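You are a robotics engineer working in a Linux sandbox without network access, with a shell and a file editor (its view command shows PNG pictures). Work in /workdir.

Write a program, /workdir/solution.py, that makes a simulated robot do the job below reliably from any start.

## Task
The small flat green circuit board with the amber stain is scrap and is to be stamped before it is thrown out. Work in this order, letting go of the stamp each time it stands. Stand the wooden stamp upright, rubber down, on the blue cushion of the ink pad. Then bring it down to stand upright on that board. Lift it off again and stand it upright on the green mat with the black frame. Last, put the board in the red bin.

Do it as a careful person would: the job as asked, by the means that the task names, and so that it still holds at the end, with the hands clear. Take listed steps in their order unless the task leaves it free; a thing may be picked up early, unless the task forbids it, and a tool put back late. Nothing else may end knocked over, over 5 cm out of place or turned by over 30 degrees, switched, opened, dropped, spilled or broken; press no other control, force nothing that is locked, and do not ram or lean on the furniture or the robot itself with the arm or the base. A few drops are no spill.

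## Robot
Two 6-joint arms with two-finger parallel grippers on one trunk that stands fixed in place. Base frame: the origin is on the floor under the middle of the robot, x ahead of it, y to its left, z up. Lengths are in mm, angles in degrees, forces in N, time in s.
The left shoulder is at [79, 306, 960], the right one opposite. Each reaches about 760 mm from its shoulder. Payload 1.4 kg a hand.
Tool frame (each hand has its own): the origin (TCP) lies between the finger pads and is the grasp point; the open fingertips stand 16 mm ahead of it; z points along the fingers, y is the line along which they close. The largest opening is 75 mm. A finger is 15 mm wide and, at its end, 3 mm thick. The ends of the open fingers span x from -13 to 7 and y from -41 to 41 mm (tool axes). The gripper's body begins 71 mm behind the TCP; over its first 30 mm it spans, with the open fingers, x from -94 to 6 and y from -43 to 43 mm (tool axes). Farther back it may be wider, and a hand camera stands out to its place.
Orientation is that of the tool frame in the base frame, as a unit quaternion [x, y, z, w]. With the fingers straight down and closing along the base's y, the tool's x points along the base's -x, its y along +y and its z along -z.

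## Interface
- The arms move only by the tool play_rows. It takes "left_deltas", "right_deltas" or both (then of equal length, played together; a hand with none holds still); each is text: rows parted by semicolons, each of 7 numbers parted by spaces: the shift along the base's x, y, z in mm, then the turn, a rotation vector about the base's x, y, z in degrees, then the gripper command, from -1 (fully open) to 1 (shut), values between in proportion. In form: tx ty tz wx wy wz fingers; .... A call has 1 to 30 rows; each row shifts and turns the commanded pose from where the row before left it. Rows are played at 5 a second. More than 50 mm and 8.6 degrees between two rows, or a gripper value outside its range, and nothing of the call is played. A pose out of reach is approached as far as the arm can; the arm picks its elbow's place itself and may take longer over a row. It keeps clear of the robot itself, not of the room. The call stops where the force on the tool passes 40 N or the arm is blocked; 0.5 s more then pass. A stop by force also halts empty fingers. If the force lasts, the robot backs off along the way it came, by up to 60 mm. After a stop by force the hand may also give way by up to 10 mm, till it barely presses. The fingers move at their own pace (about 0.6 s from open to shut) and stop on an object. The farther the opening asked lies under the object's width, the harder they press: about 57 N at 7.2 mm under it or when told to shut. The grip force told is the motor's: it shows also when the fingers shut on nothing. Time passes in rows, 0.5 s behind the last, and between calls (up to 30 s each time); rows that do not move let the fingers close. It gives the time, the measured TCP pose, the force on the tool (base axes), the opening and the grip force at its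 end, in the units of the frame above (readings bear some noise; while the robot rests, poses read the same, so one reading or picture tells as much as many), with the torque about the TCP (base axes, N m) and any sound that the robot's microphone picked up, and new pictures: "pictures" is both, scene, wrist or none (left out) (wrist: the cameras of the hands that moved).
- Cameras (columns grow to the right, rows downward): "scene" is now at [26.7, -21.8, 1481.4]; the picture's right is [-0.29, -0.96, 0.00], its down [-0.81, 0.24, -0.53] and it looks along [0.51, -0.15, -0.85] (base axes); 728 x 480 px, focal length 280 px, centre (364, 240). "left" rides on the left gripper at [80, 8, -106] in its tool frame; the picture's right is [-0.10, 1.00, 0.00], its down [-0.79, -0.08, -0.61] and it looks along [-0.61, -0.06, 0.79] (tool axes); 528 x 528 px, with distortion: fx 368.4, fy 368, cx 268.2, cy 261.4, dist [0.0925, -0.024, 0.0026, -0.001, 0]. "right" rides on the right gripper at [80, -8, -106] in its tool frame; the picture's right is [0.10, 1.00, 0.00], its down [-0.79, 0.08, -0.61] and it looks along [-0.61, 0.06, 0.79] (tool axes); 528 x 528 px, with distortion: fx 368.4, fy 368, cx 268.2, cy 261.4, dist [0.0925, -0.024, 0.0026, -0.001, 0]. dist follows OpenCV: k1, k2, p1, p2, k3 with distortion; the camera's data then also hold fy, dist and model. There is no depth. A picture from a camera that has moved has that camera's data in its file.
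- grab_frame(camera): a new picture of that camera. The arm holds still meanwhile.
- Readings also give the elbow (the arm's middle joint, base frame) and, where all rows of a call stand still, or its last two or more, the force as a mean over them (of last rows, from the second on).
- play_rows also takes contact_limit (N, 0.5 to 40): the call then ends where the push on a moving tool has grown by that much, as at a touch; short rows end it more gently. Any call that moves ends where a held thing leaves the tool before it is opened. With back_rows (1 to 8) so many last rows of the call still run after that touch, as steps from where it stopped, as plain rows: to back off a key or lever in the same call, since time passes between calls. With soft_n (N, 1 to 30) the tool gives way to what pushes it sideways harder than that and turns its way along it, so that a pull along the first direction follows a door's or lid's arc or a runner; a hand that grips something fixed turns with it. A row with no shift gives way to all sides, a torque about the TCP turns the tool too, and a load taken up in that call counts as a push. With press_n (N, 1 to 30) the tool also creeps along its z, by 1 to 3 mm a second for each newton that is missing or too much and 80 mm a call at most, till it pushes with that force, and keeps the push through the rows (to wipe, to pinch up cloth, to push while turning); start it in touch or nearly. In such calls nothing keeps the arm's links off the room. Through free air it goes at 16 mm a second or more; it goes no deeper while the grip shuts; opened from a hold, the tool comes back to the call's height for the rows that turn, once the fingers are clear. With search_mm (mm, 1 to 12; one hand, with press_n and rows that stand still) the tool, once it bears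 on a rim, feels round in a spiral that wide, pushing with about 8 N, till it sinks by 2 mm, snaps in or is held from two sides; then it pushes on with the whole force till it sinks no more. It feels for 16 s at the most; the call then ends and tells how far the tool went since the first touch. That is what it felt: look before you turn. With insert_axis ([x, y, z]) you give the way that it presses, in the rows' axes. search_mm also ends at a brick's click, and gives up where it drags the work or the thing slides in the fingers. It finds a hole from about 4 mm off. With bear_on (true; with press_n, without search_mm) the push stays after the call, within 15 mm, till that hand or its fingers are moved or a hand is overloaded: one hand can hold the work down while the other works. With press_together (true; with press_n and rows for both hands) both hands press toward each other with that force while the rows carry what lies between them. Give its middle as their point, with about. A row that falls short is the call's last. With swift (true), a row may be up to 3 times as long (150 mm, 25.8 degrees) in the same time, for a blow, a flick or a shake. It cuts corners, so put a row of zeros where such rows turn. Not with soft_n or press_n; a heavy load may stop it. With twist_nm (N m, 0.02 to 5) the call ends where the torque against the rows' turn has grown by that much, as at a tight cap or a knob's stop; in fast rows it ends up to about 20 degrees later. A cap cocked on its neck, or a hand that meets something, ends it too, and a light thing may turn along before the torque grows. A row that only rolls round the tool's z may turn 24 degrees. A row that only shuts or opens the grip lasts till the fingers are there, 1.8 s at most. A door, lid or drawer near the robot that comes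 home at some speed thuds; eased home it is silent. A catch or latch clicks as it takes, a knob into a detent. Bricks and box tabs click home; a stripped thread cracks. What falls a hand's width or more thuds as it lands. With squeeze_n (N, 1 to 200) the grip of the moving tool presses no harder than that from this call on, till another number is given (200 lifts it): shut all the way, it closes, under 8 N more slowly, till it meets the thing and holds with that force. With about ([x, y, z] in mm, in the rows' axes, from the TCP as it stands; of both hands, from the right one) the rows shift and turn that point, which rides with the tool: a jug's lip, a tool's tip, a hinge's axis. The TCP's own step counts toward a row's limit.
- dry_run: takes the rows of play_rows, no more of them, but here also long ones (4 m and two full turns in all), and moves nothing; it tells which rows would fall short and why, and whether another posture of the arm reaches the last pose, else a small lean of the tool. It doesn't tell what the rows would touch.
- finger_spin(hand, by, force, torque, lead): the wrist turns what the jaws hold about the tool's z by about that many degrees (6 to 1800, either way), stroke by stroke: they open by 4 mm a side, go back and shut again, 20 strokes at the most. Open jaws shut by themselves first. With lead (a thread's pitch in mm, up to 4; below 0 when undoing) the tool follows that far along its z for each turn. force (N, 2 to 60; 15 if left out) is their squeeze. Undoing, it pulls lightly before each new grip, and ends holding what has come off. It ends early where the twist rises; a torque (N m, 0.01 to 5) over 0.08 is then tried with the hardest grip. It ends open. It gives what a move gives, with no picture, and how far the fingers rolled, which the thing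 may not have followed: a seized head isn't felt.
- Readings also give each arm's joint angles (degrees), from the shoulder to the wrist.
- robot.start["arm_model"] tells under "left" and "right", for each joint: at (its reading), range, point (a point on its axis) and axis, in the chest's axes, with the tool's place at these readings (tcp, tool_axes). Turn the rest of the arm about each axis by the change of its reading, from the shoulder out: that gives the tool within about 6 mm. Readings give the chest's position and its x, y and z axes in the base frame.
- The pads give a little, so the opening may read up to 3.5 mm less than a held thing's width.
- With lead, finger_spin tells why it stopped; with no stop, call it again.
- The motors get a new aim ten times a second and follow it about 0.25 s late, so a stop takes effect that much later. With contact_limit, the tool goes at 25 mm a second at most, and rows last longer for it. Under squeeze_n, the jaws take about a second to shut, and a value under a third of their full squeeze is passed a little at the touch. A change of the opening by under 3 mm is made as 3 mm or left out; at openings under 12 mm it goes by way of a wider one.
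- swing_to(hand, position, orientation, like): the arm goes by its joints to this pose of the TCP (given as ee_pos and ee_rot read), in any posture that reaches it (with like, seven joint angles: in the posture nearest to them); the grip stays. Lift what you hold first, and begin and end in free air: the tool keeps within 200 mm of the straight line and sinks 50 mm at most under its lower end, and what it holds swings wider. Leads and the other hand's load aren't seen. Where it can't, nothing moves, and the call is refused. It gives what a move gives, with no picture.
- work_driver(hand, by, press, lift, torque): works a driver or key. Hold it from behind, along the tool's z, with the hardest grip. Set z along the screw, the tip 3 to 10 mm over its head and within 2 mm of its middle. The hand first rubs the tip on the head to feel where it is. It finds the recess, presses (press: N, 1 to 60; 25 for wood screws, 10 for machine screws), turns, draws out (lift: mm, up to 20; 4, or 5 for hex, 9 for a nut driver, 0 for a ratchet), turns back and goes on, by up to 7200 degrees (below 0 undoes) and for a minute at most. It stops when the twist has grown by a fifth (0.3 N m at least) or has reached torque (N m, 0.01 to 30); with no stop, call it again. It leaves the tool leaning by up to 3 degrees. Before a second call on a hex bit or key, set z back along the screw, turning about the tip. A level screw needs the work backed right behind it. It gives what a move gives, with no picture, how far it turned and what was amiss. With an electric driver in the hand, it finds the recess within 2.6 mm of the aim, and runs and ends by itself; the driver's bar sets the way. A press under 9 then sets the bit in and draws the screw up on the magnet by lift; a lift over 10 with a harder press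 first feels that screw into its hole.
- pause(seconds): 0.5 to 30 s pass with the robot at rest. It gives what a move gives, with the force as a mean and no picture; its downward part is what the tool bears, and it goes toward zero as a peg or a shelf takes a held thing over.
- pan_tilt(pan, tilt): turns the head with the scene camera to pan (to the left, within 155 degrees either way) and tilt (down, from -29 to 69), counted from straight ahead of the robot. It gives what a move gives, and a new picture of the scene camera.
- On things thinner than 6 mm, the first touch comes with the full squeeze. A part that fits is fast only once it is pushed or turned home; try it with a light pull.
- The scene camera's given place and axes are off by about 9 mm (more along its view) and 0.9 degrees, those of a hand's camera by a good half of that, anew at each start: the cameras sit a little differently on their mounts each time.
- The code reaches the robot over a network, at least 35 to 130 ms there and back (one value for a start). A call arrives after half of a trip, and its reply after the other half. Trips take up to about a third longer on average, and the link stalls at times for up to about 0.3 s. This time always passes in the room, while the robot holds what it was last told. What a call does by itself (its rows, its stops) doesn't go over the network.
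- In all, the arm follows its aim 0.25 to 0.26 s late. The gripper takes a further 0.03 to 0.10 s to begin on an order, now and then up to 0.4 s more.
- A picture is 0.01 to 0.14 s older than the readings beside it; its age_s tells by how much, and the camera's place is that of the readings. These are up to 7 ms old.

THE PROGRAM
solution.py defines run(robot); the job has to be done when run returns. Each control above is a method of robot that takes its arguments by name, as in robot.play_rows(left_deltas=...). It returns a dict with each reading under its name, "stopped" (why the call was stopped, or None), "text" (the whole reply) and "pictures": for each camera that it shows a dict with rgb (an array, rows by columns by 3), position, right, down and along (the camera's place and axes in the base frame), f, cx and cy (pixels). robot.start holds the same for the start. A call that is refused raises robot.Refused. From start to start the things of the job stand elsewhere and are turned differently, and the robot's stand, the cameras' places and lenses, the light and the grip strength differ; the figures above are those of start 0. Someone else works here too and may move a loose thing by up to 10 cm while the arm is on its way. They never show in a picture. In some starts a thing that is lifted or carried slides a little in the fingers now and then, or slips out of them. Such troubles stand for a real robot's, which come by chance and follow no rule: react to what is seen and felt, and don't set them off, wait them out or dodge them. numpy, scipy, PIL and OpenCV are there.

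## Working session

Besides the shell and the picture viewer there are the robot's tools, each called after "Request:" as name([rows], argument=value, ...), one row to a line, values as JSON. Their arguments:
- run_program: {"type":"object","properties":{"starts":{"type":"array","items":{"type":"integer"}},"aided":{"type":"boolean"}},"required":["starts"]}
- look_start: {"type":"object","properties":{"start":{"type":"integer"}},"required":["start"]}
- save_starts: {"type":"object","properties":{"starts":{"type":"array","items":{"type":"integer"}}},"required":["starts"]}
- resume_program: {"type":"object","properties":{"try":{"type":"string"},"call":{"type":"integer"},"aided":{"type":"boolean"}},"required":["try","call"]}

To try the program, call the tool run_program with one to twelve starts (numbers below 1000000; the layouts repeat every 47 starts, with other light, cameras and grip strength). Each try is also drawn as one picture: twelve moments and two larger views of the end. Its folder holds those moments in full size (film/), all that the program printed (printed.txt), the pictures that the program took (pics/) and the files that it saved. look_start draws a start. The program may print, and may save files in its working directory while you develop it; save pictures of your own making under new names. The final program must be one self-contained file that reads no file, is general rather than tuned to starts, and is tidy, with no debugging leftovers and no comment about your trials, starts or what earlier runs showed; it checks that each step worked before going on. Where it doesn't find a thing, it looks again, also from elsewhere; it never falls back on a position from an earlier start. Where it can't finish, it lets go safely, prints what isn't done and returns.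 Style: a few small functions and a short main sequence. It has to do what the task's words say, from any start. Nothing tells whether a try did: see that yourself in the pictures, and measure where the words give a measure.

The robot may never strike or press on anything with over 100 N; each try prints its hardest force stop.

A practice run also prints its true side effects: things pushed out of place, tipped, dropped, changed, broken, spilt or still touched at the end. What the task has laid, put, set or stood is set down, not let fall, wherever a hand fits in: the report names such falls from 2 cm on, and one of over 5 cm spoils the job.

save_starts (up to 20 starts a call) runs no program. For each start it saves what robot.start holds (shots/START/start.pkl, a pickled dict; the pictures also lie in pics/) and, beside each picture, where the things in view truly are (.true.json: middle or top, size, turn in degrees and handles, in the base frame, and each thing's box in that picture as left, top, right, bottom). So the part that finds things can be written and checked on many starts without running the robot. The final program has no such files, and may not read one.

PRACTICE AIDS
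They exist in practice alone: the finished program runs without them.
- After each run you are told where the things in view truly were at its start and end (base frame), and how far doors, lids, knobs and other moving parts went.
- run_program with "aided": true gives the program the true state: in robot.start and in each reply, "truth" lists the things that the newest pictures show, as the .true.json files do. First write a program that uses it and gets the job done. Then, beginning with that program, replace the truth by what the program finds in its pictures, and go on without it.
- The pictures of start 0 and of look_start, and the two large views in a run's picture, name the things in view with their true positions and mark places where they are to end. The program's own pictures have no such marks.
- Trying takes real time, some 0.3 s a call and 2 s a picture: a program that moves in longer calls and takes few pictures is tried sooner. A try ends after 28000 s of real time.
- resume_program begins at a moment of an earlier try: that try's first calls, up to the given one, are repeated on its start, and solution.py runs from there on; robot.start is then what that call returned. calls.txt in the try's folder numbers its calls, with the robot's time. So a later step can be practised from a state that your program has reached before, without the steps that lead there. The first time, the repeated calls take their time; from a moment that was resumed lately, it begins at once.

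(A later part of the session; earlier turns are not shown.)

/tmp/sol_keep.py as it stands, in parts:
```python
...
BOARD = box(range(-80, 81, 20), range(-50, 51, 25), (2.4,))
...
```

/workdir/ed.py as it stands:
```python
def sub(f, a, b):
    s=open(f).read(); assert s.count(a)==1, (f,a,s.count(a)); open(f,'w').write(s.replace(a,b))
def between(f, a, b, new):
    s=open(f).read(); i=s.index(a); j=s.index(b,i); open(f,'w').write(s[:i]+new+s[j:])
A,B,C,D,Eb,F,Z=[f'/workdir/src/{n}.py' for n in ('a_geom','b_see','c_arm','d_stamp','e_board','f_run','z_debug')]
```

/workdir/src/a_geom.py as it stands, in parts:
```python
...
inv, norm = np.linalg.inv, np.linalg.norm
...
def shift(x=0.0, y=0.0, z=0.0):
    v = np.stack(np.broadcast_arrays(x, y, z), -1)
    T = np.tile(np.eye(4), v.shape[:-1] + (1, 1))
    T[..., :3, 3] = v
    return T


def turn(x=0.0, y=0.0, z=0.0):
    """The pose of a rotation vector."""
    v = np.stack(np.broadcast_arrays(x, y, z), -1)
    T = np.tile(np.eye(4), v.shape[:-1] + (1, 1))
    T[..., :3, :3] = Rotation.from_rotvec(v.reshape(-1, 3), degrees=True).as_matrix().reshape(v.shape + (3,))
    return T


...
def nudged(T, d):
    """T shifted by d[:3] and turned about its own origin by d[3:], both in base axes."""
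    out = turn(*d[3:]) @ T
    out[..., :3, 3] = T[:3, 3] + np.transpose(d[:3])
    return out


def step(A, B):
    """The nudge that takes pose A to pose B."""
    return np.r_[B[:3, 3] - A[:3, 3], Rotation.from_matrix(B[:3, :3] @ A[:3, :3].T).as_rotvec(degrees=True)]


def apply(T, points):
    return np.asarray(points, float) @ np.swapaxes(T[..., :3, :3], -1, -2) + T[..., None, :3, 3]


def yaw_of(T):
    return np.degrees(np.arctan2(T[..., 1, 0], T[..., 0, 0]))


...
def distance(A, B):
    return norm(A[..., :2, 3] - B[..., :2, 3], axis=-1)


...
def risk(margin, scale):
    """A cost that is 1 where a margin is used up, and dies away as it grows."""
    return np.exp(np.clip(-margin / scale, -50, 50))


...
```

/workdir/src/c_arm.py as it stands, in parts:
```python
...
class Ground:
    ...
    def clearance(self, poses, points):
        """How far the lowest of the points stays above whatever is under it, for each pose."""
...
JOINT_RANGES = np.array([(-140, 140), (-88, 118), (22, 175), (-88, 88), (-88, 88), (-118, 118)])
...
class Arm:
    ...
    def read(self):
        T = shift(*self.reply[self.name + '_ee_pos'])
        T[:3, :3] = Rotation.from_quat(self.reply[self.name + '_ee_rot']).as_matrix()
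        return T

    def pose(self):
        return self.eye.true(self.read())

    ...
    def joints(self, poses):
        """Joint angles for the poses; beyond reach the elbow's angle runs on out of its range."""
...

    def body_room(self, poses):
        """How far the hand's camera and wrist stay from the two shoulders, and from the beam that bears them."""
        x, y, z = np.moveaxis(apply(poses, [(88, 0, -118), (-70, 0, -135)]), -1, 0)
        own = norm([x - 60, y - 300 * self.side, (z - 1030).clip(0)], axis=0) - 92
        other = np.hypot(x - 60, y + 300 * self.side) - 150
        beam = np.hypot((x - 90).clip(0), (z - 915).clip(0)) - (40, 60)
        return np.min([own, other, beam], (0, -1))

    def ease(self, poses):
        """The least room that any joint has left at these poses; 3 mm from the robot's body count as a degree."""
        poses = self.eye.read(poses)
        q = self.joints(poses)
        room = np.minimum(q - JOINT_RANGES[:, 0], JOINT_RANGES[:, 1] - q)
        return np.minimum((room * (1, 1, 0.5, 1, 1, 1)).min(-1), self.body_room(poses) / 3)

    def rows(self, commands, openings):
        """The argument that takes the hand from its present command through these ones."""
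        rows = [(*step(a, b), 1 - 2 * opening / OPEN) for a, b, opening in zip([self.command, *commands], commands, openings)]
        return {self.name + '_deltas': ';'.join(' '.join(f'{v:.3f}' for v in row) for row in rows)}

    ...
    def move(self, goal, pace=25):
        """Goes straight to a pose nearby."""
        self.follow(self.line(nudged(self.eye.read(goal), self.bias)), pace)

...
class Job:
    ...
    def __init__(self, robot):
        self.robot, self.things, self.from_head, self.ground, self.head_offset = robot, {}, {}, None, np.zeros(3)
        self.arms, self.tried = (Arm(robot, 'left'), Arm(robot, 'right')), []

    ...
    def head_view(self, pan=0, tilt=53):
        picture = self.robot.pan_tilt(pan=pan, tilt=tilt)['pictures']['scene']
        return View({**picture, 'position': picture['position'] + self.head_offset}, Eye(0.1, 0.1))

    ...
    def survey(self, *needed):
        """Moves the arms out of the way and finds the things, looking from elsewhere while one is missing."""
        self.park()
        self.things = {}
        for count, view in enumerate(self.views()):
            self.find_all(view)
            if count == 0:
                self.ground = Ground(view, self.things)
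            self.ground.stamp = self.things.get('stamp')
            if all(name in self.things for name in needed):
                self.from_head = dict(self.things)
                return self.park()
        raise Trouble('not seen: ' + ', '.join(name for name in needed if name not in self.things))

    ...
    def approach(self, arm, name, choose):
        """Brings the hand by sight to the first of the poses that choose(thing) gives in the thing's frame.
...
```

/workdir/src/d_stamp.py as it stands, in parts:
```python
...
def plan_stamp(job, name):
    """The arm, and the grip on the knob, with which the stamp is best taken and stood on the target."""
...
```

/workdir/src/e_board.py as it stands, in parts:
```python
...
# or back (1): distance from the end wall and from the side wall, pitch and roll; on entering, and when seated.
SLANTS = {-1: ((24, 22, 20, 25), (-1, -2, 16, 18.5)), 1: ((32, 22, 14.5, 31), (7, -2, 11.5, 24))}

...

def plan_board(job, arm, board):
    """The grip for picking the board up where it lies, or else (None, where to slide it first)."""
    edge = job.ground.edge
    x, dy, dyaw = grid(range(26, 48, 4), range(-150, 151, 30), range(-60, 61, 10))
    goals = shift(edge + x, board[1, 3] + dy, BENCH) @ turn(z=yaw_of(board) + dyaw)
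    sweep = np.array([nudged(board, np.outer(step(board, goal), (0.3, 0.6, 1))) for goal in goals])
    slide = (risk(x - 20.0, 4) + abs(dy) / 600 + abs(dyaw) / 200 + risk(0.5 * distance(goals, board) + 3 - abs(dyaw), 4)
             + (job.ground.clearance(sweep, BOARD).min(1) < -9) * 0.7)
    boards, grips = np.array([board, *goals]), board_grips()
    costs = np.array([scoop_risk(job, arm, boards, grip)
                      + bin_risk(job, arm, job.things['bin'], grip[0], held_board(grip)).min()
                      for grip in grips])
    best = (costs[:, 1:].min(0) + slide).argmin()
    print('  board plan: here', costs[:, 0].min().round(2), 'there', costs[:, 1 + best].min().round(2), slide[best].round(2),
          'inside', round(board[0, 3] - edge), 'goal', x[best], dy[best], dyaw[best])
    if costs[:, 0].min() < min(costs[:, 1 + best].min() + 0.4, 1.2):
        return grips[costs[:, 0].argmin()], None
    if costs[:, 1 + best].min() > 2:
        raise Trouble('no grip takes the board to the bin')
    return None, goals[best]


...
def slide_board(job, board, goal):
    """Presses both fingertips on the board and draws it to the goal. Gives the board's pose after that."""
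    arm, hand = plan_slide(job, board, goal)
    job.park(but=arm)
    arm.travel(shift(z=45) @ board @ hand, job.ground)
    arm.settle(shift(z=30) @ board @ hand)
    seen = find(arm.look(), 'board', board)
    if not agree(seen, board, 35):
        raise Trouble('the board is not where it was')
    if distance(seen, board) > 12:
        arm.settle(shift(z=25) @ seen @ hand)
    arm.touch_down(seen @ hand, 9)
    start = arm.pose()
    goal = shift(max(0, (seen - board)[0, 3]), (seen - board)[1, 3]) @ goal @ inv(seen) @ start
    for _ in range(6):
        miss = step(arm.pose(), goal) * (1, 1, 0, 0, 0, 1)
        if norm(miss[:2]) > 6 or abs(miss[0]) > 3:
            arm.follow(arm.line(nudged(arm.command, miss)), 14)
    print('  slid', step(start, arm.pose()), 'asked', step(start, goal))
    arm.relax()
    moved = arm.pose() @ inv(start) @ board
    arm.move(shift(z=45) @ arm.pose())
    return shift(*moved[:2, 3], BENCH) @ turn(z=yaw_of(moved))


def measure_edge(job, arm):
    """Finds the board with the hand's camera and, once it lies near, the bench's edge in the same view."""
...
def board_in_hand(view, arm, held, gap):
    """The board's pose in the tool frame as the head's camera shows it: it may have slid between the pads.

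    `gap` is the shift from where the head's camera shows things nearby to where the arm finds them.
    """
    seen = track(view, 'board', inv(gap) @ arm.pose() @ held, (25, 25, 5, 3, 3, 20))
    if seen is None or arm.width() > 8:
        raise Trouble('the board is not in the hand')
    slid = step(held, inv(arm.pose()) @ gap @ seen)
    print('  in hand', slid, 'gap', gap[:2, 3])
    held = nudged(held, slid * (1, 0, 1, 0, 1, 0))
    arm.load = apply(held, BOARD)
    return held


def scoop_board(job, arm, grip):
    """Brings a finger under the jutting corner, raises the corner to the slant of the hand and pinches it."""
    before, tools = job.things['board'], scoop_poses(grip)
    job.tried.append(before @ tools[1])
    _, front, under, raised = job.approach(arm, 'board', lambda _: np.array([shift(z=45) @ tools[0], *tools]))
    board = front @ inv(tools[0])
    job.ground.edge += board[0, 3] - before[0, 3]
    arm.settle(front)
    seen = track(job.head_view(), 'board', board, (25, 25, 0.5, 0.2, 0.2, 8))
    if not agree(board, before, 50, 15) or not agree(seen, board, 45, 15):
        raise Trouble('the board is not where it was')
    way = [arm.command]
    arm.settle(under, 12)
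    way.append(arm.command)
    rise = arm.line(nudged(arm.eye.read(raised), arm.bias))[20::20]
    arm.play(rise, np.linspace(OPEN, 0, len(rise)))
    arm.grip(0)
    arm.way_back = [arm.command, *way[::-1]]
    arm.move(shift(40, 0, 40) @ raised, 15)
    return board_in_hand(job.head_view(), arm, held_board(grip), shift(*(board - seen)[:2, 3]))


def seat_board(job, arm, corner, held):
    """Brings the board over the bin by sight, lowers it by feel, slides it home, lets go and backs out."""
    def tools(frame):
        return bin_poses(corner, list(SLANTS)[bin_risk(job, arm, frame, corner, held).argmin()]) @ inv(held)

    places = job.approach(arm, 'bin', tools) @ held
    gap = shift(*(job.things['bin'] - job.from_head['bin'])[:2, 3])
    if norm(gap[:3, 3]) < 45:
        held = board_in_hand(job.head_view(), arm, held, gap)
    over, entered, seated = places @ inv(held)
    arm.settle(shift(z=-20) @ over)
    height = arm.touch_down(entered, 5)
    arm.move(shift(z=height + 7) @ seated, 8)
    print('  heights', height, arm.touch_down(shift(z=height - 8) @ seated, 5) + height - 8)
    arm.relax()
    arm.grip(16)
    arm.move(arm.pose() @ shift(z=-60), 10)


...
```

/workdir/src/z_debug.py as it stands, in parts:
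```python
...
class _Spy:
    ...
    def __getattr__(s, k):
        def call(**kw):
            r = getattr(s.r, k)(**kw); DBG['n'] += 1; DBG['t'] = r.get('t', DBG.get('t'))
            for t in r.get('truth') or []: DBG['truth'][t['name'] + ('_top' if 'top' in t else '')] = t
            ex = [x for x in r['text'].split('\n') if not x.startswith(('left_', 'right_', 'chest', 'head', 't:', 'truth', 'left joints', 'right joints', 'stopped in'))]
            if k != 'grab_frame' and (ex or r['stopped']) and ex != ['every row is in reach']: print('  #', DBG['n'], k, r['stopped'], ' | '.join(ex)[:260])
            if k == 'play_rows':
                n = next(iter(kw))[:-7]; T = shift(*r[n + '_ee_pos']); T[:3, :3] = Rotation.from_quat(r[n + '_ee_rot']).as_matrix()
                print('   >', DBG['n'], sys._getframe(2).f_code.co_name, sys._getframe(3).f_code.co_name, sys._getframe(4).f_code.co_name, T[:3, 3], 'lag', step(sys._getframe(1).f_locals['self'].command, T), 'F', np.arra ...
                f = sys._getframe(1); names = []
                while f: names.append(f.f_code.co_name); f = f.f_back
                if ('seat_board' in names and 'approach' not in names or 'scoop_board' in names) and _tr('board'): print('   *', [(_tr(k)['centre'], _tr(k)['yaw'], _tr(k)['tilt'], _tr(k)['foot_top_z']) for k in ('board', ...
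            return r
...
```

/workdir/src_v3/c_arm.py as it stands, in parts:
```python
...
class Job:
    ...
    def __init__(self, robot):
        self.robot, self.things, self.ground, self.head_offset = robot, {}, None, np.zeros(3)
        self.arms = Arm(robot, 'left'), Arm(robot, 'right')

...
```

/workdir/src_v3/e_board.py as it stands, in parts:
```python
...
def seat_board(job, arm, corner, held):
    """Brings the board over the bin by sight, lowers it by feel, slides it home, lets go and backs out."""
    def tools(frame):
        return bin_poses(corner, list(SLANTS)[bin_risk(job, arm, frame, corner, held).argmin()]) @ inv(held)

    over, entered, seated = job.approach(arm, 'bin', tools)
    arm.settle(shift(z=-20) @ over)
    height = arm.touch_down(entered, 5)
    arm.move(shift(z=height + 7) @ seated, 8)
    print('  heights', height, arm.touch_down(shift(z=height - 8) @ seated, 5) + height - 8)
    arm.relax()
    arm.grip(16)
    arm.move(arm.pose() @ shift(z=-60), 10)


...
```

```bash
cd /workdir && python - <<'E'
from ed import *
between(C,"    def body_room(self, poses):","    def rows(self",'''    def body_room(self, poses):
        """How far the hand's camera and the gripper stay from the two shoulders, their beam and the head's post."""
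        x, y, z = np.moveaxis(apply(poses, [(88, 0, -108), (-48, 0, -109)]), -1, 0)
        y = y * self.side
        return np.min([norm([x - 60, y - 300, (z - 970).clip(0)], axis=0) - (88, 120), np.hypot(x - 60, y + 300) - 150,
                       np.hypot((x - 150).clip(0), (z - 870).clip(0)) - (8, 72), np.hypot(x, y) - (45, 100)], (0, -1))

    def ease(self, poses):
        """The least room that any joint has left at these poses; 1.5 mm from the robot's body count as a degree."""
        poses = self.eye.read(poses)
        q = self.joints(poses)
        room = np.minimum(q - JOINT_RANGES[:, 0], JOINT_RANGES[:, 1] - q)
        return np.minimum((room * (1, 1, 0.5, 1, 1, 1)).min(-1), self.body_room(poses) / 1.5)

''')
sub(C,"""                self.from_head = dict(self.things)
""","")
sub(C,"self.robot, self.things, self.from_head, self.ground, self.head_offset = robot, {}, {}, None, np.zeros(3)","self.robot, self.things, self.ground, self.head_offset = robot, {}, None, np.zeros(3)")
sub(Eb,"""    places = job.approach(arm, 'bin', tools) @ held
    gap = shift(*(job.things['bin'] - job.from_head['bin'])[:2, 3])
    if norm(gap[:3, 3]) < 45:
        held = board_in_hand(job.head_view(), arm, held, gap)
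    over, entered, seated = places @ inv(held)
""","""    over, entered, seated = job.approach(arm, 'bin', tools)
""")
sub(Eb,"""    held = nudged(held, slid * (1, 0, 1, 0, 1, 0))
""","""    beyond_noise = max(0, 1 - 4 / norm(slid[[0, 2]]))
    held = turn(y=slid[4]) @ shift(*slid[:3] * (1, 0, 1) * beyond_noise) @ held
""")
sub(Eb,"""    slid = step(held, inv(arm.pose()) @ gap @ seen)
""","""    slid = step(np.eye(4), inv(arm.pose()) @ gap @ seen @ inv(held))
""")
sub(Eb,"turn(y=slid[4]) @ shift(*slid[:3] * (1, 0, 1) * beyond_noise) @ held","shift(*slid[:3] * (1, 0, 1) * beyond_noise) @ turn(y=slid[4]) @ held")
sub(Eb,"arm.move(shift(40, 0, 40) @ raised, 15)","arm.move(shift(z=45) @ raised, 15)")
sub(Eb,"{-1: ((24, 22, 20, 25), (-1, -2, 16, 18.5)), 1: ((32, 22, 14.5, 31), (7, -2, 11.5, 24))}","{-1: ((24, 22, 20, 25), (3, 0, 16, 18.5)), 1: ((32, 22, 14.5, 31), (13, 0, 11.5, 24))}")
sub(Eb,"def plan_board(job, arm, board):","def plan_board(job, arm, board, patience):")
sub(Eb,"""    slide = (risk(x - 20.0, 4) + abs(dy) / 600 + abs(dyaw) / 200 + risk(0.5 * distance(goals, board) + 3 - abs(dyaw), 4)
             + (job.ground.clearance(sweep, BOARD).min(1) < -9) * 0.7)
""","""    bumps = np.mean([job.ground.clearance(sweep, [point]) < -9 for point in BOARD], (0, 2))
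    slide = (risk(x - 20.0, 4) + abs(dy) / 600 + abs(dyaw) / 200 + 3 * bumps ** 0.5 + 10 * bumps
             + risk(0.5 * distance(goals, board) + 3 - abs(dyaw), 4))
""")
sub(Eb,"""    if costs[:, 0].min() < min(costs[:, 1 + best].min() + 0.4, 1.2):
""","""    if costs[:, 0].min() < min(costs[:, 1 + best].min() + slide[best] + patience, 1.5):
""")
sub(Eb,"""    for _ in range(6):
        measure_edge(job, arm)
        board = job.things['board']
        grip, goal = plan_board(job, arm, board)
""","""    for slack in (0.2, 0.2, 0.3, 0.5, 0.8, 1.5):
        measure_edge(job, arm)
        board = job.things['board']
        grip, goal = plan_board(job, arm, board, slack)
""")
s=open(Eb).read().replace('patience','slack').replace('''"""The grip for picking the board up where it lies, or else (None, where to slide it first)."""''','''"""The grip for picking the board up where it lies, or else (None, where to slide it to gain more than `slack`)."""''');open(Eb,'w').write(s)
sub(Z,"step(sys._getframe(1).f_locals['self'].command, T)","step(sys._getframe(1).f_locals['commands'][-1], T)")
E
cat t_plan2.py; sed -n 1,200p t_plan.py | head -30
```

```text
exec(open('t_plan.py').read().split("if __name__")[0])
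_p=print
for i in range(int(sys.argv[1]),47,2):
    job=load(i);job.ground.stamp=None;out=[];t0=time.time()
    print=lambda *a:out.append(' '.join(map(str,a[1:])))
    try:
        g,goal=plan_board(job,job.arms[1],job.things['board'])
        g,goal=plan_board(job,job.arms[1],goal)
        out[-1]=out[-1][:5]+str((g[0],round(g[1]+yaw_of(job.things['board'])*0),g[2]))
    except Exception as e: out.append(repr(e))
    _p(i,' | '.join(out),'%.1fs'%(time.time()-t0))
import sys,pickle,json,time
exec(''.join(open(f'src/{f}.py').read() for f in ('a_geom','b_see','c_arm','d_stamp','e_board')))
np.set_printoptions(precision=1,suppress=True,linewidth=200)
NM={'mat':'cleaning jig','board':'freshly soldered board','cushion':'ink pad','bin':'red reject bin','stamp':'rubber stamp'}
def tpose(T,k):
    t=[t for t in T if t['name']==NM[k] and ('top' in t)==(k=='cushion')]
    if not t: return None
    t=t[0];return shift(*t.get('top',t.get('centre'))[:2],BENCH)@turn(z=t['yaw'])@shift(x=-3.5*(k=='bin'))
class R: pass
def load(i):
    r=R();r.start=s=pickle.load(open(f'shots/{i}/start.pkl','rb'));T=json.load(open(f'shots/{i}/pics/000_scene.true.json'))['things']
    job=Job(r);v=View(s['pictures']['scene'],Eye(.1,.1))
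    seen={k:P for k in NM if (P:=find(v,k)) is not None}
    job.ground=Ground(v,seen);job.things={k:tpose(T,k) for k in NM}|seen
    return job
if __name__=='__main__':
  _p=print
  for i in range(int(sys.argv[1]),47,2):
    job=load(i);job.ground.stamp=None;st=job.things['stamp'];out=[];t0=time.time()
    print=lambda *a:out.append(' '.join(map(str,a[2:])))
    for name in SURFACES:
        try: arm,grip=plan_stamp(job.arms,job.ground,st,name,job.things[name])
        except Trouble as e: break
        pl,m=places_on(name);st=job.things[name]@pl[(reach_risk(arm,job.ground,job.things[name]@pl@grip)+m).argmin()]
    _p(i,' | '.join(out),'%.1fs'%(time.time()-t0))
```

```bash
cd /workdir && python - <<'E'
from ed import *
sub(Eb,"(0.2, 0.2, 0.3, 0.5, 0.8, 1.5)","(0.3, 0.3, 0.4, 0.6, 0.9, 1.5)")
sub('t_plan2.py',"job.things['board'])\n        g,goal=plan_board(job,job.arms[1],goal)","job.things['board'],.3)\n        if g is None: g,goal=plan_board(job,job.arms[1],goal,.3)")
sub('t_plan2.py',"        out[-1]=out[-1][:5]+str((g[0],round(g[1]+yaw_of(job.things['board'])*0),g[2]))\n","        out=[' '.join(out[0].split()[1:4]+out[0].split()[5:]),str(g is not None)]\n")
sub('t_plan.py',"plan_stamp(job.arms,job.ground,st,name,job.things[name])","(job.things.update(stamp=st),job.tried.clear(),plan_stamp(job,name),setattr(job.ground,'stamp',None))[2]")
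E
(python t_plan2.py 0 > /tmp/p0 & python t_plan2.py 1 > /tmp/p1; wait); sort -n /tmp/p0 /tmp/p1 | cut -c1-70 | sed 's/inside//;s/goal//;s/\.0 / /g' | paste - - ; (python t_plan.py 0 > /tmp/p0 & python t_plan.py 1 > /tmp/p1; wait); sort -n /tmp/p0 /tmp/p1 | awk '{m=0; for(i=1;i<=NF;i++) if(($i=="left"||$i=="right") && $(i+1)>m) m=$(i+1); if(m>0.6||NF<18) print}'
```

```text
0 there 0.27 0.08 145  34 0 10 | True 2.0s	1 there 0.26 0.25 147  42 120 10 | True 1.9s
2 there 0.22 0.54 117  26 30 40 | True 1.4s	3 there 0.25 0.15 227  42 0 -30 | True 1.9s
4 there 0.7 0.18 195  30 -30 -10 | True 1.4s	5 there 1.35 0.32 88  42 -60 -30 | True 1.3s
6 there 0.95 0.11 117  38 30 -10 | True 1.4s	7 there 0.46 0.24 122  34 30 -30 | True 1.5s
8 there 0.12 1.17 144  38 90 -60 | True 1.7s	9 there 0.15 0.28 110  34 60 -30 | True 1.4s
10 there 0.59 0.31 165  38 150 10 | True 1.3s	11 there 0.53 0.2 77  46 -90 -10 | True 1.4s
12 there 0.4 0.08 202  34 0 -10 | True 1.4s	13 there 0.3 0.16 210  38 -30 20 | True 1.5s
14 there 0.89 0.03 81  34 0 0 | True 1.3s	15 there 0.21 0.35 179  42 -90 40 | True 1.7s
16 there 0.48 0.36 76  38 120 -30 | True 1.5s	17 there 0.36 0.29 164  42 0 -50 | True 1.5s
18 there 0.47 0.48 78  34 -150 40 | True 1.3s	19 there 0.32 0.15 153  42 -30 -20 | True 1.8s
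20 there 0.68 0.2 180  46 -30 30 | True 1.4s	21 there 0.48 0.3 109  42 -90 30 | True 1.6s
22 there 0.19 0.36 226  38 -60 -50 | True 1.5s	23 there 0.38 0.33 164  30 -90 -20 | True 1.3s
24 there 0.23 0.32 77  38 -90 30 | True 1.3s	25 there 0.25 0.13 191  34 60 0 | True 1.3s
26 there 0.2 0.03 156  34 0 0 | True 1.3s	27 there 0.31 0.31 176  38 -30 50 | True 2.0s
28 there 0.36 0.3 214  42 0 -60 | True 1.6s	29 there 0.46 0.35 143  42 -90 -40 | True 1.5s
30 there 0.66 0.23 172  30 -30 20 | True 1.6s	31 there 0.29 0.16 145  42 0 30 | True 1.5s
32 there 0.6 0.15 73  42 -90 0 | True 1.5s	33 there 0.48 0.03 167  34 0 0 | True 1.7s
34 there 0.08 0.03 115  34 0 0 | True 1.5s	35 there 0.27 0.56 111  34 120 -60 | True 1.6s
36 there 0.26 0.41 189  38 -90 50 | True 1.3s	37 there 0.15 0.21 85  38 -120 0 | True 1.7s
38 there 0.44 0.1 123  42 -30 -10 | True 1.5s	39 there 0.57 0.35 212  42 -60 -50 | True 1.6s
40 there 0.48 0.12 85  38 30 10 | True 1.9s	41 there 0.26 0.1 202  46 0 -20 | True 1.7s
42 there 0.32 0.36 123  46 -90 -40 | True 1.5s	43 there 0.19 0.13 122  30 0 -10 | True 1.5s
44 there 0.24 0.13 121  34 60 0 | True 1.6s	45 there 0.04 0.1 81  34 0 10 | True 1.6s
46 there 0.12 0.36 216  38 -30 60 | True 1.4s	
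2 left 0.35 tilt 55 -2 | right 0.14 tilt 35 -2 | right 0.98 tilt 70 5 1.0s
9 left 0.37 tilt 50 -2 | right 0.18 tilt 50 -2 | right 1.44 tilt 70 5 0.8s
30 left 0.3 tilt 30 -2 | left 0.13 tilt 40 -2 | right 0.68 tilt 65 -2 1.0s
45 left 0.3 tilt 35 -2 | left 0.15 tilt 35 -2 | left 1.95 tilt 73 5 1.2s
46 left 0.29 tilt 40 -2 | right 0.21 tilt 55 -2 | right 0.78 tilt 65 5 0.8s
```

```bash
cd /workdir && ./build.sh && wc -l src/*.py solution.py && cat src/a_geom.py src/b_see.py
```

```text
   139 src/a_geom.py
   270 src/b_see.py
   374 src/c_arm.py
   129 src/d_stamp.py
   231 src/e_board.py
    24 src/f_run.py
    74 src/z_debug.py
  1241 solution.py
  2482 total
"""Stamp the scrap board and put it in the red bin. Lengths in mm, angles in degrees."""
from contextlib import suppress
from itertools import islice, product, repeat

import cv2
import numpy as np
from scipy.ndimage import binary_dilation, map_coordinates
from scipy.optimize import least_squares
from scipy.spatial.transform import Rotation

inv, norm = np.linalg.inv, np.linalg.norm
BENCH = 885.0
OPEN = 75.0


class Trouble(Exception):
    """A step did not work out; the job takes a new look and tries it again."""


# ---------------------------------------------------------------- poses: 4 x 4 matrices, or arrays of them

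def shift(x=0.0, y=0.0, z=0.0):
    v = np.stack(np.broadcast_arrays(x, y, z), -1)
    T = np.tile(np.eye(4), v.shape[:-1] + (1, 1))
    T[..., :3, 3] = v
    return T


def turn(x=0.0, y=0.0, z=0.0):
    """The pose of a rotation vector."""
    v = np.stack(np.broadcast_arrays(x, y, z), -1)
    T = np.tile(np.eye(4), v.shape[:-1] + (1, 1))
    T[..., :3, :3] = Rotation.from_rotvec(v.reshape(-1, 3), degrees=True).as_matrix().reshape(v.shape + (3,))
    return T


def aim(azimuth, tilt):
    """Fingers down and closing level, then tilted forward toward the azimuth; the camera trails behind."""
    return turn(z=azimuth) @ turn(y=180 - np.asarray(tilt))


def nudged(T, d):
    """T shifted by d[:3] and turned about its own origin by d[3:], both in base axes."""
    out = turn(*d[3:]) @ T
    out[..., :3, 3] = T[:3, 3] + np.transpose(d[:3])
    return out


def step(A, B):
    """The nudge that takes pose A to pose B."""
    return np.r_[B[:3, 3] - A[:3, 3], Rotation.from_matrix(B[:3, :3] @ A[:3, :3].T).as_rotvec(degrees=True)]


def apply(T, points):
    return np.asarray(points, float) @ np.swapaxes(T[..., :3, :3], -1, -2) + T[..., None, :3, 3]


def yaw_of(T):
    return np.degrees(np.arctan2(T[..., 1, 0], T[..., 0, 0]))


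def lean_of(T):
    return np.degrees(np.arccos(T[..., 2, 2].clip(-1, 1)))


def wrap(angle, period=360):
    return (angle + period / 2) % period - period / 2


def distance(A, B):
    return norm(A[..., :2, 3] - B[..., :2, 3], axis=-1)


def agree(A, B, reach, angle=10):
    """Whether a thing seen at A, if seen at all, is still where it was at B."""
    return A is not None and distance(A, B) < reach and abs(wrap(yaw_of(A) - yaw_of(B))) < angle


def risk(margin, scale):
    """A cost that is 1 where a margin is used up, and dies away as it grows."""
    return np.exp(np.clip(-margin / scale, -50, 50))


def grid(*axes):
    """All combinations of the axes' values, as one array for each axis."""
    return np.array(list(product(*axes)), float).T


# ---------------------------------------------------------------- shapes: lists of convex parts

def box(xs, ys, zs):
    return grid(xs, ys, zs).T


def rounded(length, width, low, high, r=2.5):
    return np.vstack([box((-x, x), (-y, y), (low + dz, high - dz))
                      for x, y, dz in ((length - r, width - r, 0), (length, width - r, r), (length - r, width, r))])


def lathe(*profile):
    a = np.radians(np.arange(0, 360, 20))
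    return np.vstack([np.c_[r * np.cos(a), r * np.sin(a), z + 0 * a] for r, z in profile])


SHAPES = {
    'cushion': [box((-50.2, 50.2), (-31.2, 31.2), (14,))],
    'board': [box((-80, 80), (-50, 50), (2.4, 4))],
    'mat': [box((-120, 120), (-90, 90), (0, 3))],
    'bin': [np.vstack([box((-78, 78), (-49, 49), (0,)), box((-78,), (-49, 49), (30,)),
                       box((-19, 78), (-49, 49), (44,))]),
            box((-19, 85), (-53, 53), (41.6, 44))],
    'stamp': [rounded(31.2, 15.2, 10, 17.3),
              lathe((8.8, 17), (7, 36)),
              lathe((7, 36), (10.8, 48), (15, 56), (16, 63), (12.3, 72.4), (0, 78.8))],
}
# The stamp's wood reaches further down only till it is inked, and a white label covers most of one long side.
BLOCK = rounded(31.2, 15.6, 4, 17.3)
LABEL = box((-26, 26), (16,), (0, 15))
# Where the stamp may stand on a thing: half length, half width, height. On the mat, that is inside its frame.
SURFACES = {'cushion': (50, 31, 14), 'board': (80, 50, 4), 'mat': (82, 52, 3)}
# Hue range, least saturation, and the mix of channels that falls off at the thing's outline.
COLOURS = {
    'stamp': (12, 35, 0.2, (1, 0, -1)),
    'cushion': (205, 240, 0.25, (-1, 0, 1)),
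    'board': (37, 157, 0.15, (0, 1, -1)),
    'mat': (157, 195, 0.14, (-1, 1, 0)),
    'bin': (-15, 12, 0.30, (1, -1, 0)),
}
# The stamp stands, lies on a long side, or lies on one end of its block.
STAMP_RESTS = [np.eye(4), shift(z=16) @ turn(x=90), shift(z=30) @ turn(y=104)]


def hand_shape(opening):
    """The two fingers and the gripper's body, in the tool frame."""
    finger = np.array([(6, 0, 16), (-2, 0, 16), (6, 3, 16), (-14, 0, 3), (7, 21, -50), (7, 0, -70),
                       (-75, 0, -60), (-75, 18, -70), (7, 21, -70)], float) + (0, opening / 2, 0)
    return [finger, finger * (1, -1, 1), box((-94, 8), (-50, 50), (-100, -61))]


# ---------------------------------------------------------------- seeing

EDGE_TRIM = 3.0


class Eye:
    """What has been learnt about a camera's pose error: a twist and a height, with their covariance."""

    def __init__(self, twist, height):
        self.error = np.zeros(4)
        self.cov = np.diag([twist, twist, twist, height]) ** 2.0

    def true(self, read, more=0.0):
        e = self.error + more
        return shift(z=e[3]) @ read @ turn(*e[:3])

    def read(self, true):
        return shift(z=-self.error[3]) @ true @ turn(*-self.error[:3])


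class View:
    """A picture, white-balanced on the bench, from a camera at `mount` on a carrier read at `carrier`."""

    def __init__(self, picture, eye, carrier=None, mount=np.eye(4)):
        self.eye, self.mount, self.close = eye, mount, carrier is not None
        self.carrier = camera_pose(picture) if carrier is None else carrier
        self.K = np.array([[picture['f'], 0, picture['cx']], [0, picture.get('fy', picture['f']), picture['cy']],
                           [0, 0, 1]])
        self.dist = np.array(picture.get('dist', np.zeros(5)), float)
        rgb = cv2.GaussianBlur(picture['rgb'].astype(np.float32), (0, 0), 0.7)
        pale = rgb[rgb.min(2) >= 0.7 * rgb.max(2)]
        self.rgb = rgb / np.median(pale[pale.sum(1) >= 0.75 * np.percentile(pale.sum(1), 97)], 0).clip(1)
        self.hsv = cv2.cvtColor(self.rgb, cv2.COLOR_RGB2HSV)
        self.hidden = np.ones(rgb.shape[:2], bool)
        self.hidden[3:-3, 3:-3] = False

    def pose(self, more=0.0):
        return self.eye.true(self.carrier, more) @ self.mount

    def pixels(self, points):
        p = apply(inv(self.pose()), points)
        xy = p[:, :2] / p[:, 2:].clip(5)
        r2 = (xy ** 2).sum(1, keepdims=True).clip(0, 1.5)
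        xy = xy * (1 + self.dist[0] * r2 + self.dist[1] * r2 ** 2)
        return xy * self.K.diagonal()[:2] + self.K[:2, 2]

    def rays(self, pixels):
        """Pixels as points on the undistorted image plane at distance 1."""
        return cv2.undistortPoints(np.reshape(pixels, (-1, 1, 2)).astype(float), self.K, self.dist)[:, 0]

    def at_height(self, pixel, z):
        T = self.pose()
        ray = T[:3, :3] @ np.r_[self.rays(pixel)[0], 1]
        return T[:3, 3] + ray * (z - T[2, 3]) / min(ray[2], -0.01)

    def draw(self, shape, T, grow=0):
        mask = np.zeros(self.hidden.shape, np.uint8)
        for part in shape:
            hull = cv2.convexHull((self.pixels(apply(T, part)) * 8).clip(-1e5, 1e5).astype(np.int32))
            cv2.fillConvexPoly(mask, hull, 1, shift=3)
        return cv2.dilate(mask, np.ones((2 * grow + 1,) * 2)) > 0

    def coloured(self, name):
        low, high, saturation, _ = COLOURS[name]
        h, s, v = cv2.split(self.hsv)
        if name == 'stamp':  # shaded wood takes on the green of what it stands on; bright yellow is the stain
            high, s = np.where(v < 0.7, 54, high), s * (s < 0.78)
        mask = ((h - low) % 360 < high - low) & (s > saturation) & (s * v > 0.08)
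        return cv2.medianBlur(mask.astype(np.uint8), 3) > 0 if name == 'stamp' else cv2.morphologyEx(mask.astype(np.uint8), cv2.MORPH_OPEN, np.ones((3, 3))) > 0


def camera_pose(picture):
    T = shift(*picture['position'])
    T[:3, :3] = Rotation.from_matrix(np.c_[picture['right'], picture['down'], picture['along']]).as_matrix()
    return T


def outline(view, name, mask):
    """The mask filled in, and rays through its visible outline, set to a fraction of a pixel."""
    disc = cv2.getStructuringElement(cv2.MORPH_ELLIPSE, (2 * int(mask.sum() ** 0.5 / 7) + 1,) * 2)
    closed = cv2.morphologyEx(mask.astype(np.uint8), cv2.MORPH_CLOSE, disc) if name == 'stamp' else mask
    contours = cv2.findContours(closed.astype(np.uint8), cv2.RETR_EXTERNAL, cv2.CHAIN_APPROX_NONE)[0]
    if name != 'stamp':
        contours = [cv2.convexHull(np.vstack(contours))]
    filled = cv2.drawContours(np.zeros(mask.shape, np.uint8), contours, -1, 1, -1)
    p = np.vstack(cv2.findContours(filled, cv2.RETR_EXTERNAL, cv2.CHAIN_APPROX_NONE)[0])[:, 0]
    p = p[(cv2.dilate(mask.astype(np.uint8), np.ones((3, 3))) > view.hidden)[p[:, 1], p[:, 0]]]
    p = p[::len(p) // 200 + 1]
    smooth = cv2.GaussianBlur(filled.astype(np.float32), (0, 0), 2)
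    n = -np.stack(np.gradient(smooth)[::-1], -1)[p[:, 1], p[:, 0]]
    n /= norm(n, axis=1, keepdims=True) + 1e-9
    s = np.arange(-3, 3.6, 0.5)
    line = p[:, None] + n[:, None] * s[:, None]
    profile = map_coordinates(view.rgb @ COLOURS[name][3], line.transpose(2, 0, 1)[::-1], order=1, mode='nearest')
    fall = (-np.diff(profile)).clip(0) ** 2
    p = p + n * (fall @ (s[1:] - 0.25) / (fall.sum(1) + 1e-9))[:, None]
    sharpness = fall.max(1, initial=0) ** 0.5
    p = p[sharpness > max(0.009, 0.5 * (name == 'stamp') * np.percentile(np.r_[sharpness, 0], 75))]
    return filled > 0, view.rays(p) if len(p) >= 20 else None


def outline_gaps(shape, T, rays):
    """How far outside of the shape's silhouette each ray passes; T is the shape's pose from the camera."""
    gaps = []
    for part in shape:
        p = apply(T, part)
        p = p[:, :2] / p[:, 2:].clip(5)
        hull = p[cv2.convexHull(p.astype(np.float32), returnPoints=False)[:, 0]]
        side = np.roll(hull, -1, 0) - hull
        n = side[:, ::-1] * (1, -1) / (norm(side, axis=1, keepdims=True) + 1e-12)
        gaps.append((rays @ n.T - (hull * n).sum(1)).max(1))
    return np.min(gaps, 0)


def fit(view, name, rays, start, spread, learn=False, first=(0, 0, 0), rough=0.2):
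    """The pose near `start` whose silhouette follows the rays, its cost, and what it teaches about the camera."""
    root = np.linalg.cholesky(inv(view.eye.cov)).T
    focal, fixed = view.K[0, 0], inv(view.pose())
    x = np.r_[first, np.zeros(7 if learn else 3)]

    def residuals(x, soft, weight):
        T = (inv(view.pose(x[6:])) if learn else fixed) @ nudged(start, x[:6])
        gaps = outline_gaps(SHAPES[name], T, rays)
        if name == 'stamp':
            for other in (np.minimum(gaps, outline_gaps([BLOCK], T, rays)),
                          outline_gaps([LABEL * (1, np.sign(inv(T)[1, 3]), 1)], T, rays)):
                gaps = np.where(abs(other) < abs(gaps), other, gaps)
        gaps = np.sign(gaps) * soft * np.sqrt(np.log1p((gaps * focal / soft) ** 2) * weight / len(rays))
        if not learn:
            return np.r_[gaps, x / spread]
        # No picture shows the camera's twist about the vertical, so that is held near zero.
        return np.r_[gaps, x[:6] / spread, root @ x[6:], view.carrier[2, :3] @ (view.eye.error + x[6:])[:3] / 2.5]

    for stage in ((rough * focal * norm(rays.std(0)) + 3, 2), (3, 10), (1, 40)):
        result = least_squares(residuals, x, args=stage, x_scale=3.0, max_nfev=30, ftol=1e-4)
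        x = result.x
    lesson = (x[6:], inv(result.jac.T @ result.jac)[6:, 6:]) if learn else (0.0, view.eye.cov)
    view.cost = result.cost
    return nudged(start, x[:6]), result.cost, lesson


def overlap(view, name, T, mask):
    model, shown = view.draw(SHAPES[name], T), ~view.hidden
    return (model & mask & shown).sum() / max(((model | mask) & shown).sum(), 1)


def patches(view, name, height, near, within):
    """Masks of the thing's colour that may be the thing, each with the spot on the bench where it lies."""
    size = np.ptp(np.vstack(SHAPES[name]), axis=0)
    _, labels, stats, centres = cv2.connectedComponentsWithStats(view.coloured(name).astype(np.uint8))
    spots = {i: view.at_height(centres[i], height + size[2] / 2) for i in np.argsort(-stats[:, 4])
             if i and stats[i, 4] >= 12}
    spots = {i: spot for i, spot in spots.items() if (abs(spot[:2] - near) < within).all()}
    while spots:
        first, spot = next(iter(spots.items()))
        group = [i for i in spots if norm(spots[i] - spot) < 0.6 * size.max() + 35]
        mask = np.isin(labels, group)
        spots = {i: s for i, s in spots.items() if i not in group}
        full = (view.draw(SHAPES[name], shift(*spot[:2], height)) & ~view.hidden).sum()
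        if 0.2 * full < mask.sum() < 2.2 * full:
            yield mask, view.at_height(np.argwhere(mask).mean(0)[::-1], height + size[2] / 2)


def trial_poses(name, spot, height):
    """Ways in which the thing may rest with its middle over the spot."""
    rests = STAMP_RESTS if name == 'stamp' else [np.eye(4)]
    middle = np.vstack(SHAPES[name])[:, 2].max() * 0.45
    for rest in rests:
        for yaw in range(0, 360 if name == 'bin' or rest[2, 3] else 180, 20):
            yield shift(*spot[:2], height) @ turn(z=yaw) @ shift(*-rest[:2, 2] * middle) @ rest


def find(view, name, guess=None, height=BENCH):
    """The pose of a thing at rest, anywhere on the bench or near the guess; None where it isn't seen."""
    near, within = ((595, 0), (305, 720)) if guess is None else (guess[:2, 3], 220)
    spread = np.array([60, 60, 5, 3, 3, 60] if name == 'stamp' else [60, 60, 0.5, 0.2, 0.2, 60])
    found = []
    for mask, spot in patches(view, name, height, near, within):
        mask, rays = outline(view, name, mask)
        if rays is None:
            continue
        starts = sorted(trial_poses(name, spot, height), key=lambda T: -overlap(view, name, T, mask))
        starts = starts[:4 if name in ('stamp', 'bin') else 2] + ([] if guess is None else [guess])
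        fits = [fit(view, name, rays, start, spread, view.close and name != 'stamp') for start in starts]
        T, view.cost, lesson = min(fits, key=lambda f: f[1] + (0 if guess is None else distance(f[0], guess) / 15))
        found.append((overlap(view, name, view.pose() @ inv(view.pose(lesson[0])) @ T, mask), T, lesson))
    score, T, lesson = max(found, key=lambda f: f[0], default=(0, None, None))
    view.last = score
    if score < (0.75 if view.close and name != 'stamp' else 0.55):
        return None
    view.eye.error, view.eye.cov = view.eye.error + lesson[0], lesson[1]
    if guess is not None and name != 'bin' and (T[:3, 0] @ guess[:3, 0]) < 0:
        T = T @ turn(z=180)
    return T


def offset(view, name, T, mask):
    """The shift that gives the thing's silhouette about the middle and the size of the mask."""
    model = view.draw(SHAPES[name], T) & ~view.hidden
    depth = apply(inv(view.pose()) @ T, np.vstack(SHAPES[name]))[:, 2].mean()
    old, new = (np.r_[view.rays(np.argwhere(m).mean(0)[::-1])[0], 1] * depth for m in (model, mask & ~view.hidden))
    return view.pose()[:3, :3] @ (new * np.clip(model.sum() / mask.sum(), 0.6, 1.6) ** 0.5 - old)


def track(view, name, guess, spread):
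    """The pose of a thing that should be within `spread` of the guess; None where it isn't."""
    coloured, expected = view.coloured(name) & ~view.hidden, view.draw(SHAPES[name], guess, int(view.K[0, 0] / 25))
    labels = cv2.connectedComponents(coloured.astype(np.uint8))[1]
    hits = np.bincount(labels[coloured & expected], minlength=1)
    if hits.max() < 20 or (expected & ~view.hidden).sum() < 20:
        return None
    mask, rays = outline(view, name, np.isin(labels, np.flatnonzero(hits > 0.03 * hits.max())))
    if rays is None:
        return None
    fits = [fit(view, name, rays, guess, np.array(spread), first=first, rough=rough)
            for first, rough in product(((0, 0, 0), offset(view, name, guess, mask)), (0, 0.2))]
    T, view.cost, _ = min(fits, key=lambda f: f[1])
    mask &= view.draw(SHAPES[name], T, int(view.K[0, 0] / 15))  # the background may be of a like colour
    view.last = overlap(view, name, T, mask)
    return T if overlap(view, name, T, mask) > 0.55 else None


def bare_bench(view):
    """Where the picture shows the pale top of the bench."""
    bare = (view.hsv[..., 1] < 0.17) & (view.hsv[..., 2] > 0.62)
    return cv2.morphologyEx(bare.astype(np.uint8), cv2.MORPH_CLOSE, np.ones((3, 3))) > 0


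def sample(view, image, x, y):
    """The image's values at these places on the bench; nan where they are out of sight."""
    points = np.stack(np.broadcast_arrays(x, y, BENCH), -1)
    pixels = view.pixels(points.reshape(-1, 3))
    values = map_coordinates(np.where(view.hidden, np.nan, image), pixels.T[::-1], order=1, cval=np.nan)
    return values.reshape(points.shape[:-1])


def front_edge(view, xs, ys):
    """The x of the bench's front edge, at those of the ys where bare bench is seen to begin behind its dark trim."""
    light = sample(view, view.hsv[..., 2], xs, ys[:, None])
    bare = sample(view, bare_bench(view), xs, ys[:, None]) > 0.5
    begins = np.array([bare[:, i + 2:i + 14].all(1) & (light[:, i - 8:i - 2] < 0.55).any(1) & ~bare[:, i - 2]
                       for i in range(8, len(xs) - 14)]).T
    edges = np.full(len(ys), np.nan)
    for row in np.flatnonzero(begins.any(1)):
        i = begins[row].argmax() + 8
        edges[row] = xs[i - 2 + np.nan_to_num(np.diff(light[row, i - 2:i + 8])).argmax()] - EDGE_TRIM
    return edges[np.isfinite(edges)]


def camera_mount(views):
    """A hand camera's true place on its gripper, from where the two dark fingertips show in its pictures."""
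    view, tips = views[0], np.array([(4.5, -39, 16), (4.5, 39, 16)])
    dark = np.all([(v.hsv[..., 2] < 0.55) & (np.ptp(v.rgb, axis=2) < 0.12) for v in views], 0)
    seen = []
    for u, v in view.pixels(apply(view.eye.true(view.carrier), tips)).astype(int):
        labels = cv2.connectedComponents(dark[v - 35:v + 35, u - 35:u + 35].astype(np.uint8))[1]
        rows, columns = np.nonzero(labels == np.bincount(labels[-1], minlength=2)[1:].argmax() + 1)
        if len(rows) == 0 or rows.min() == 0:
            return None
        seen.append((u - 35 + columns[rows < rows.min() + 4].mean(), v - 35 + rows.min()))

    def gaps(d):
        p = apply(inv(shift(*d) @ view.mount), tips)
        return np.r_[(p[:, :2] / p[:, 2:] - view.rays(seen)).ravel() * view.K[0, 0], d / 6]

    result = least_squares(gaps, np.zeros(3))
    view.last = result.x, result.cost, np.array(seen).ravel()
    return shift(*result.x) @ view.mount if result.cost < 6 else None
```

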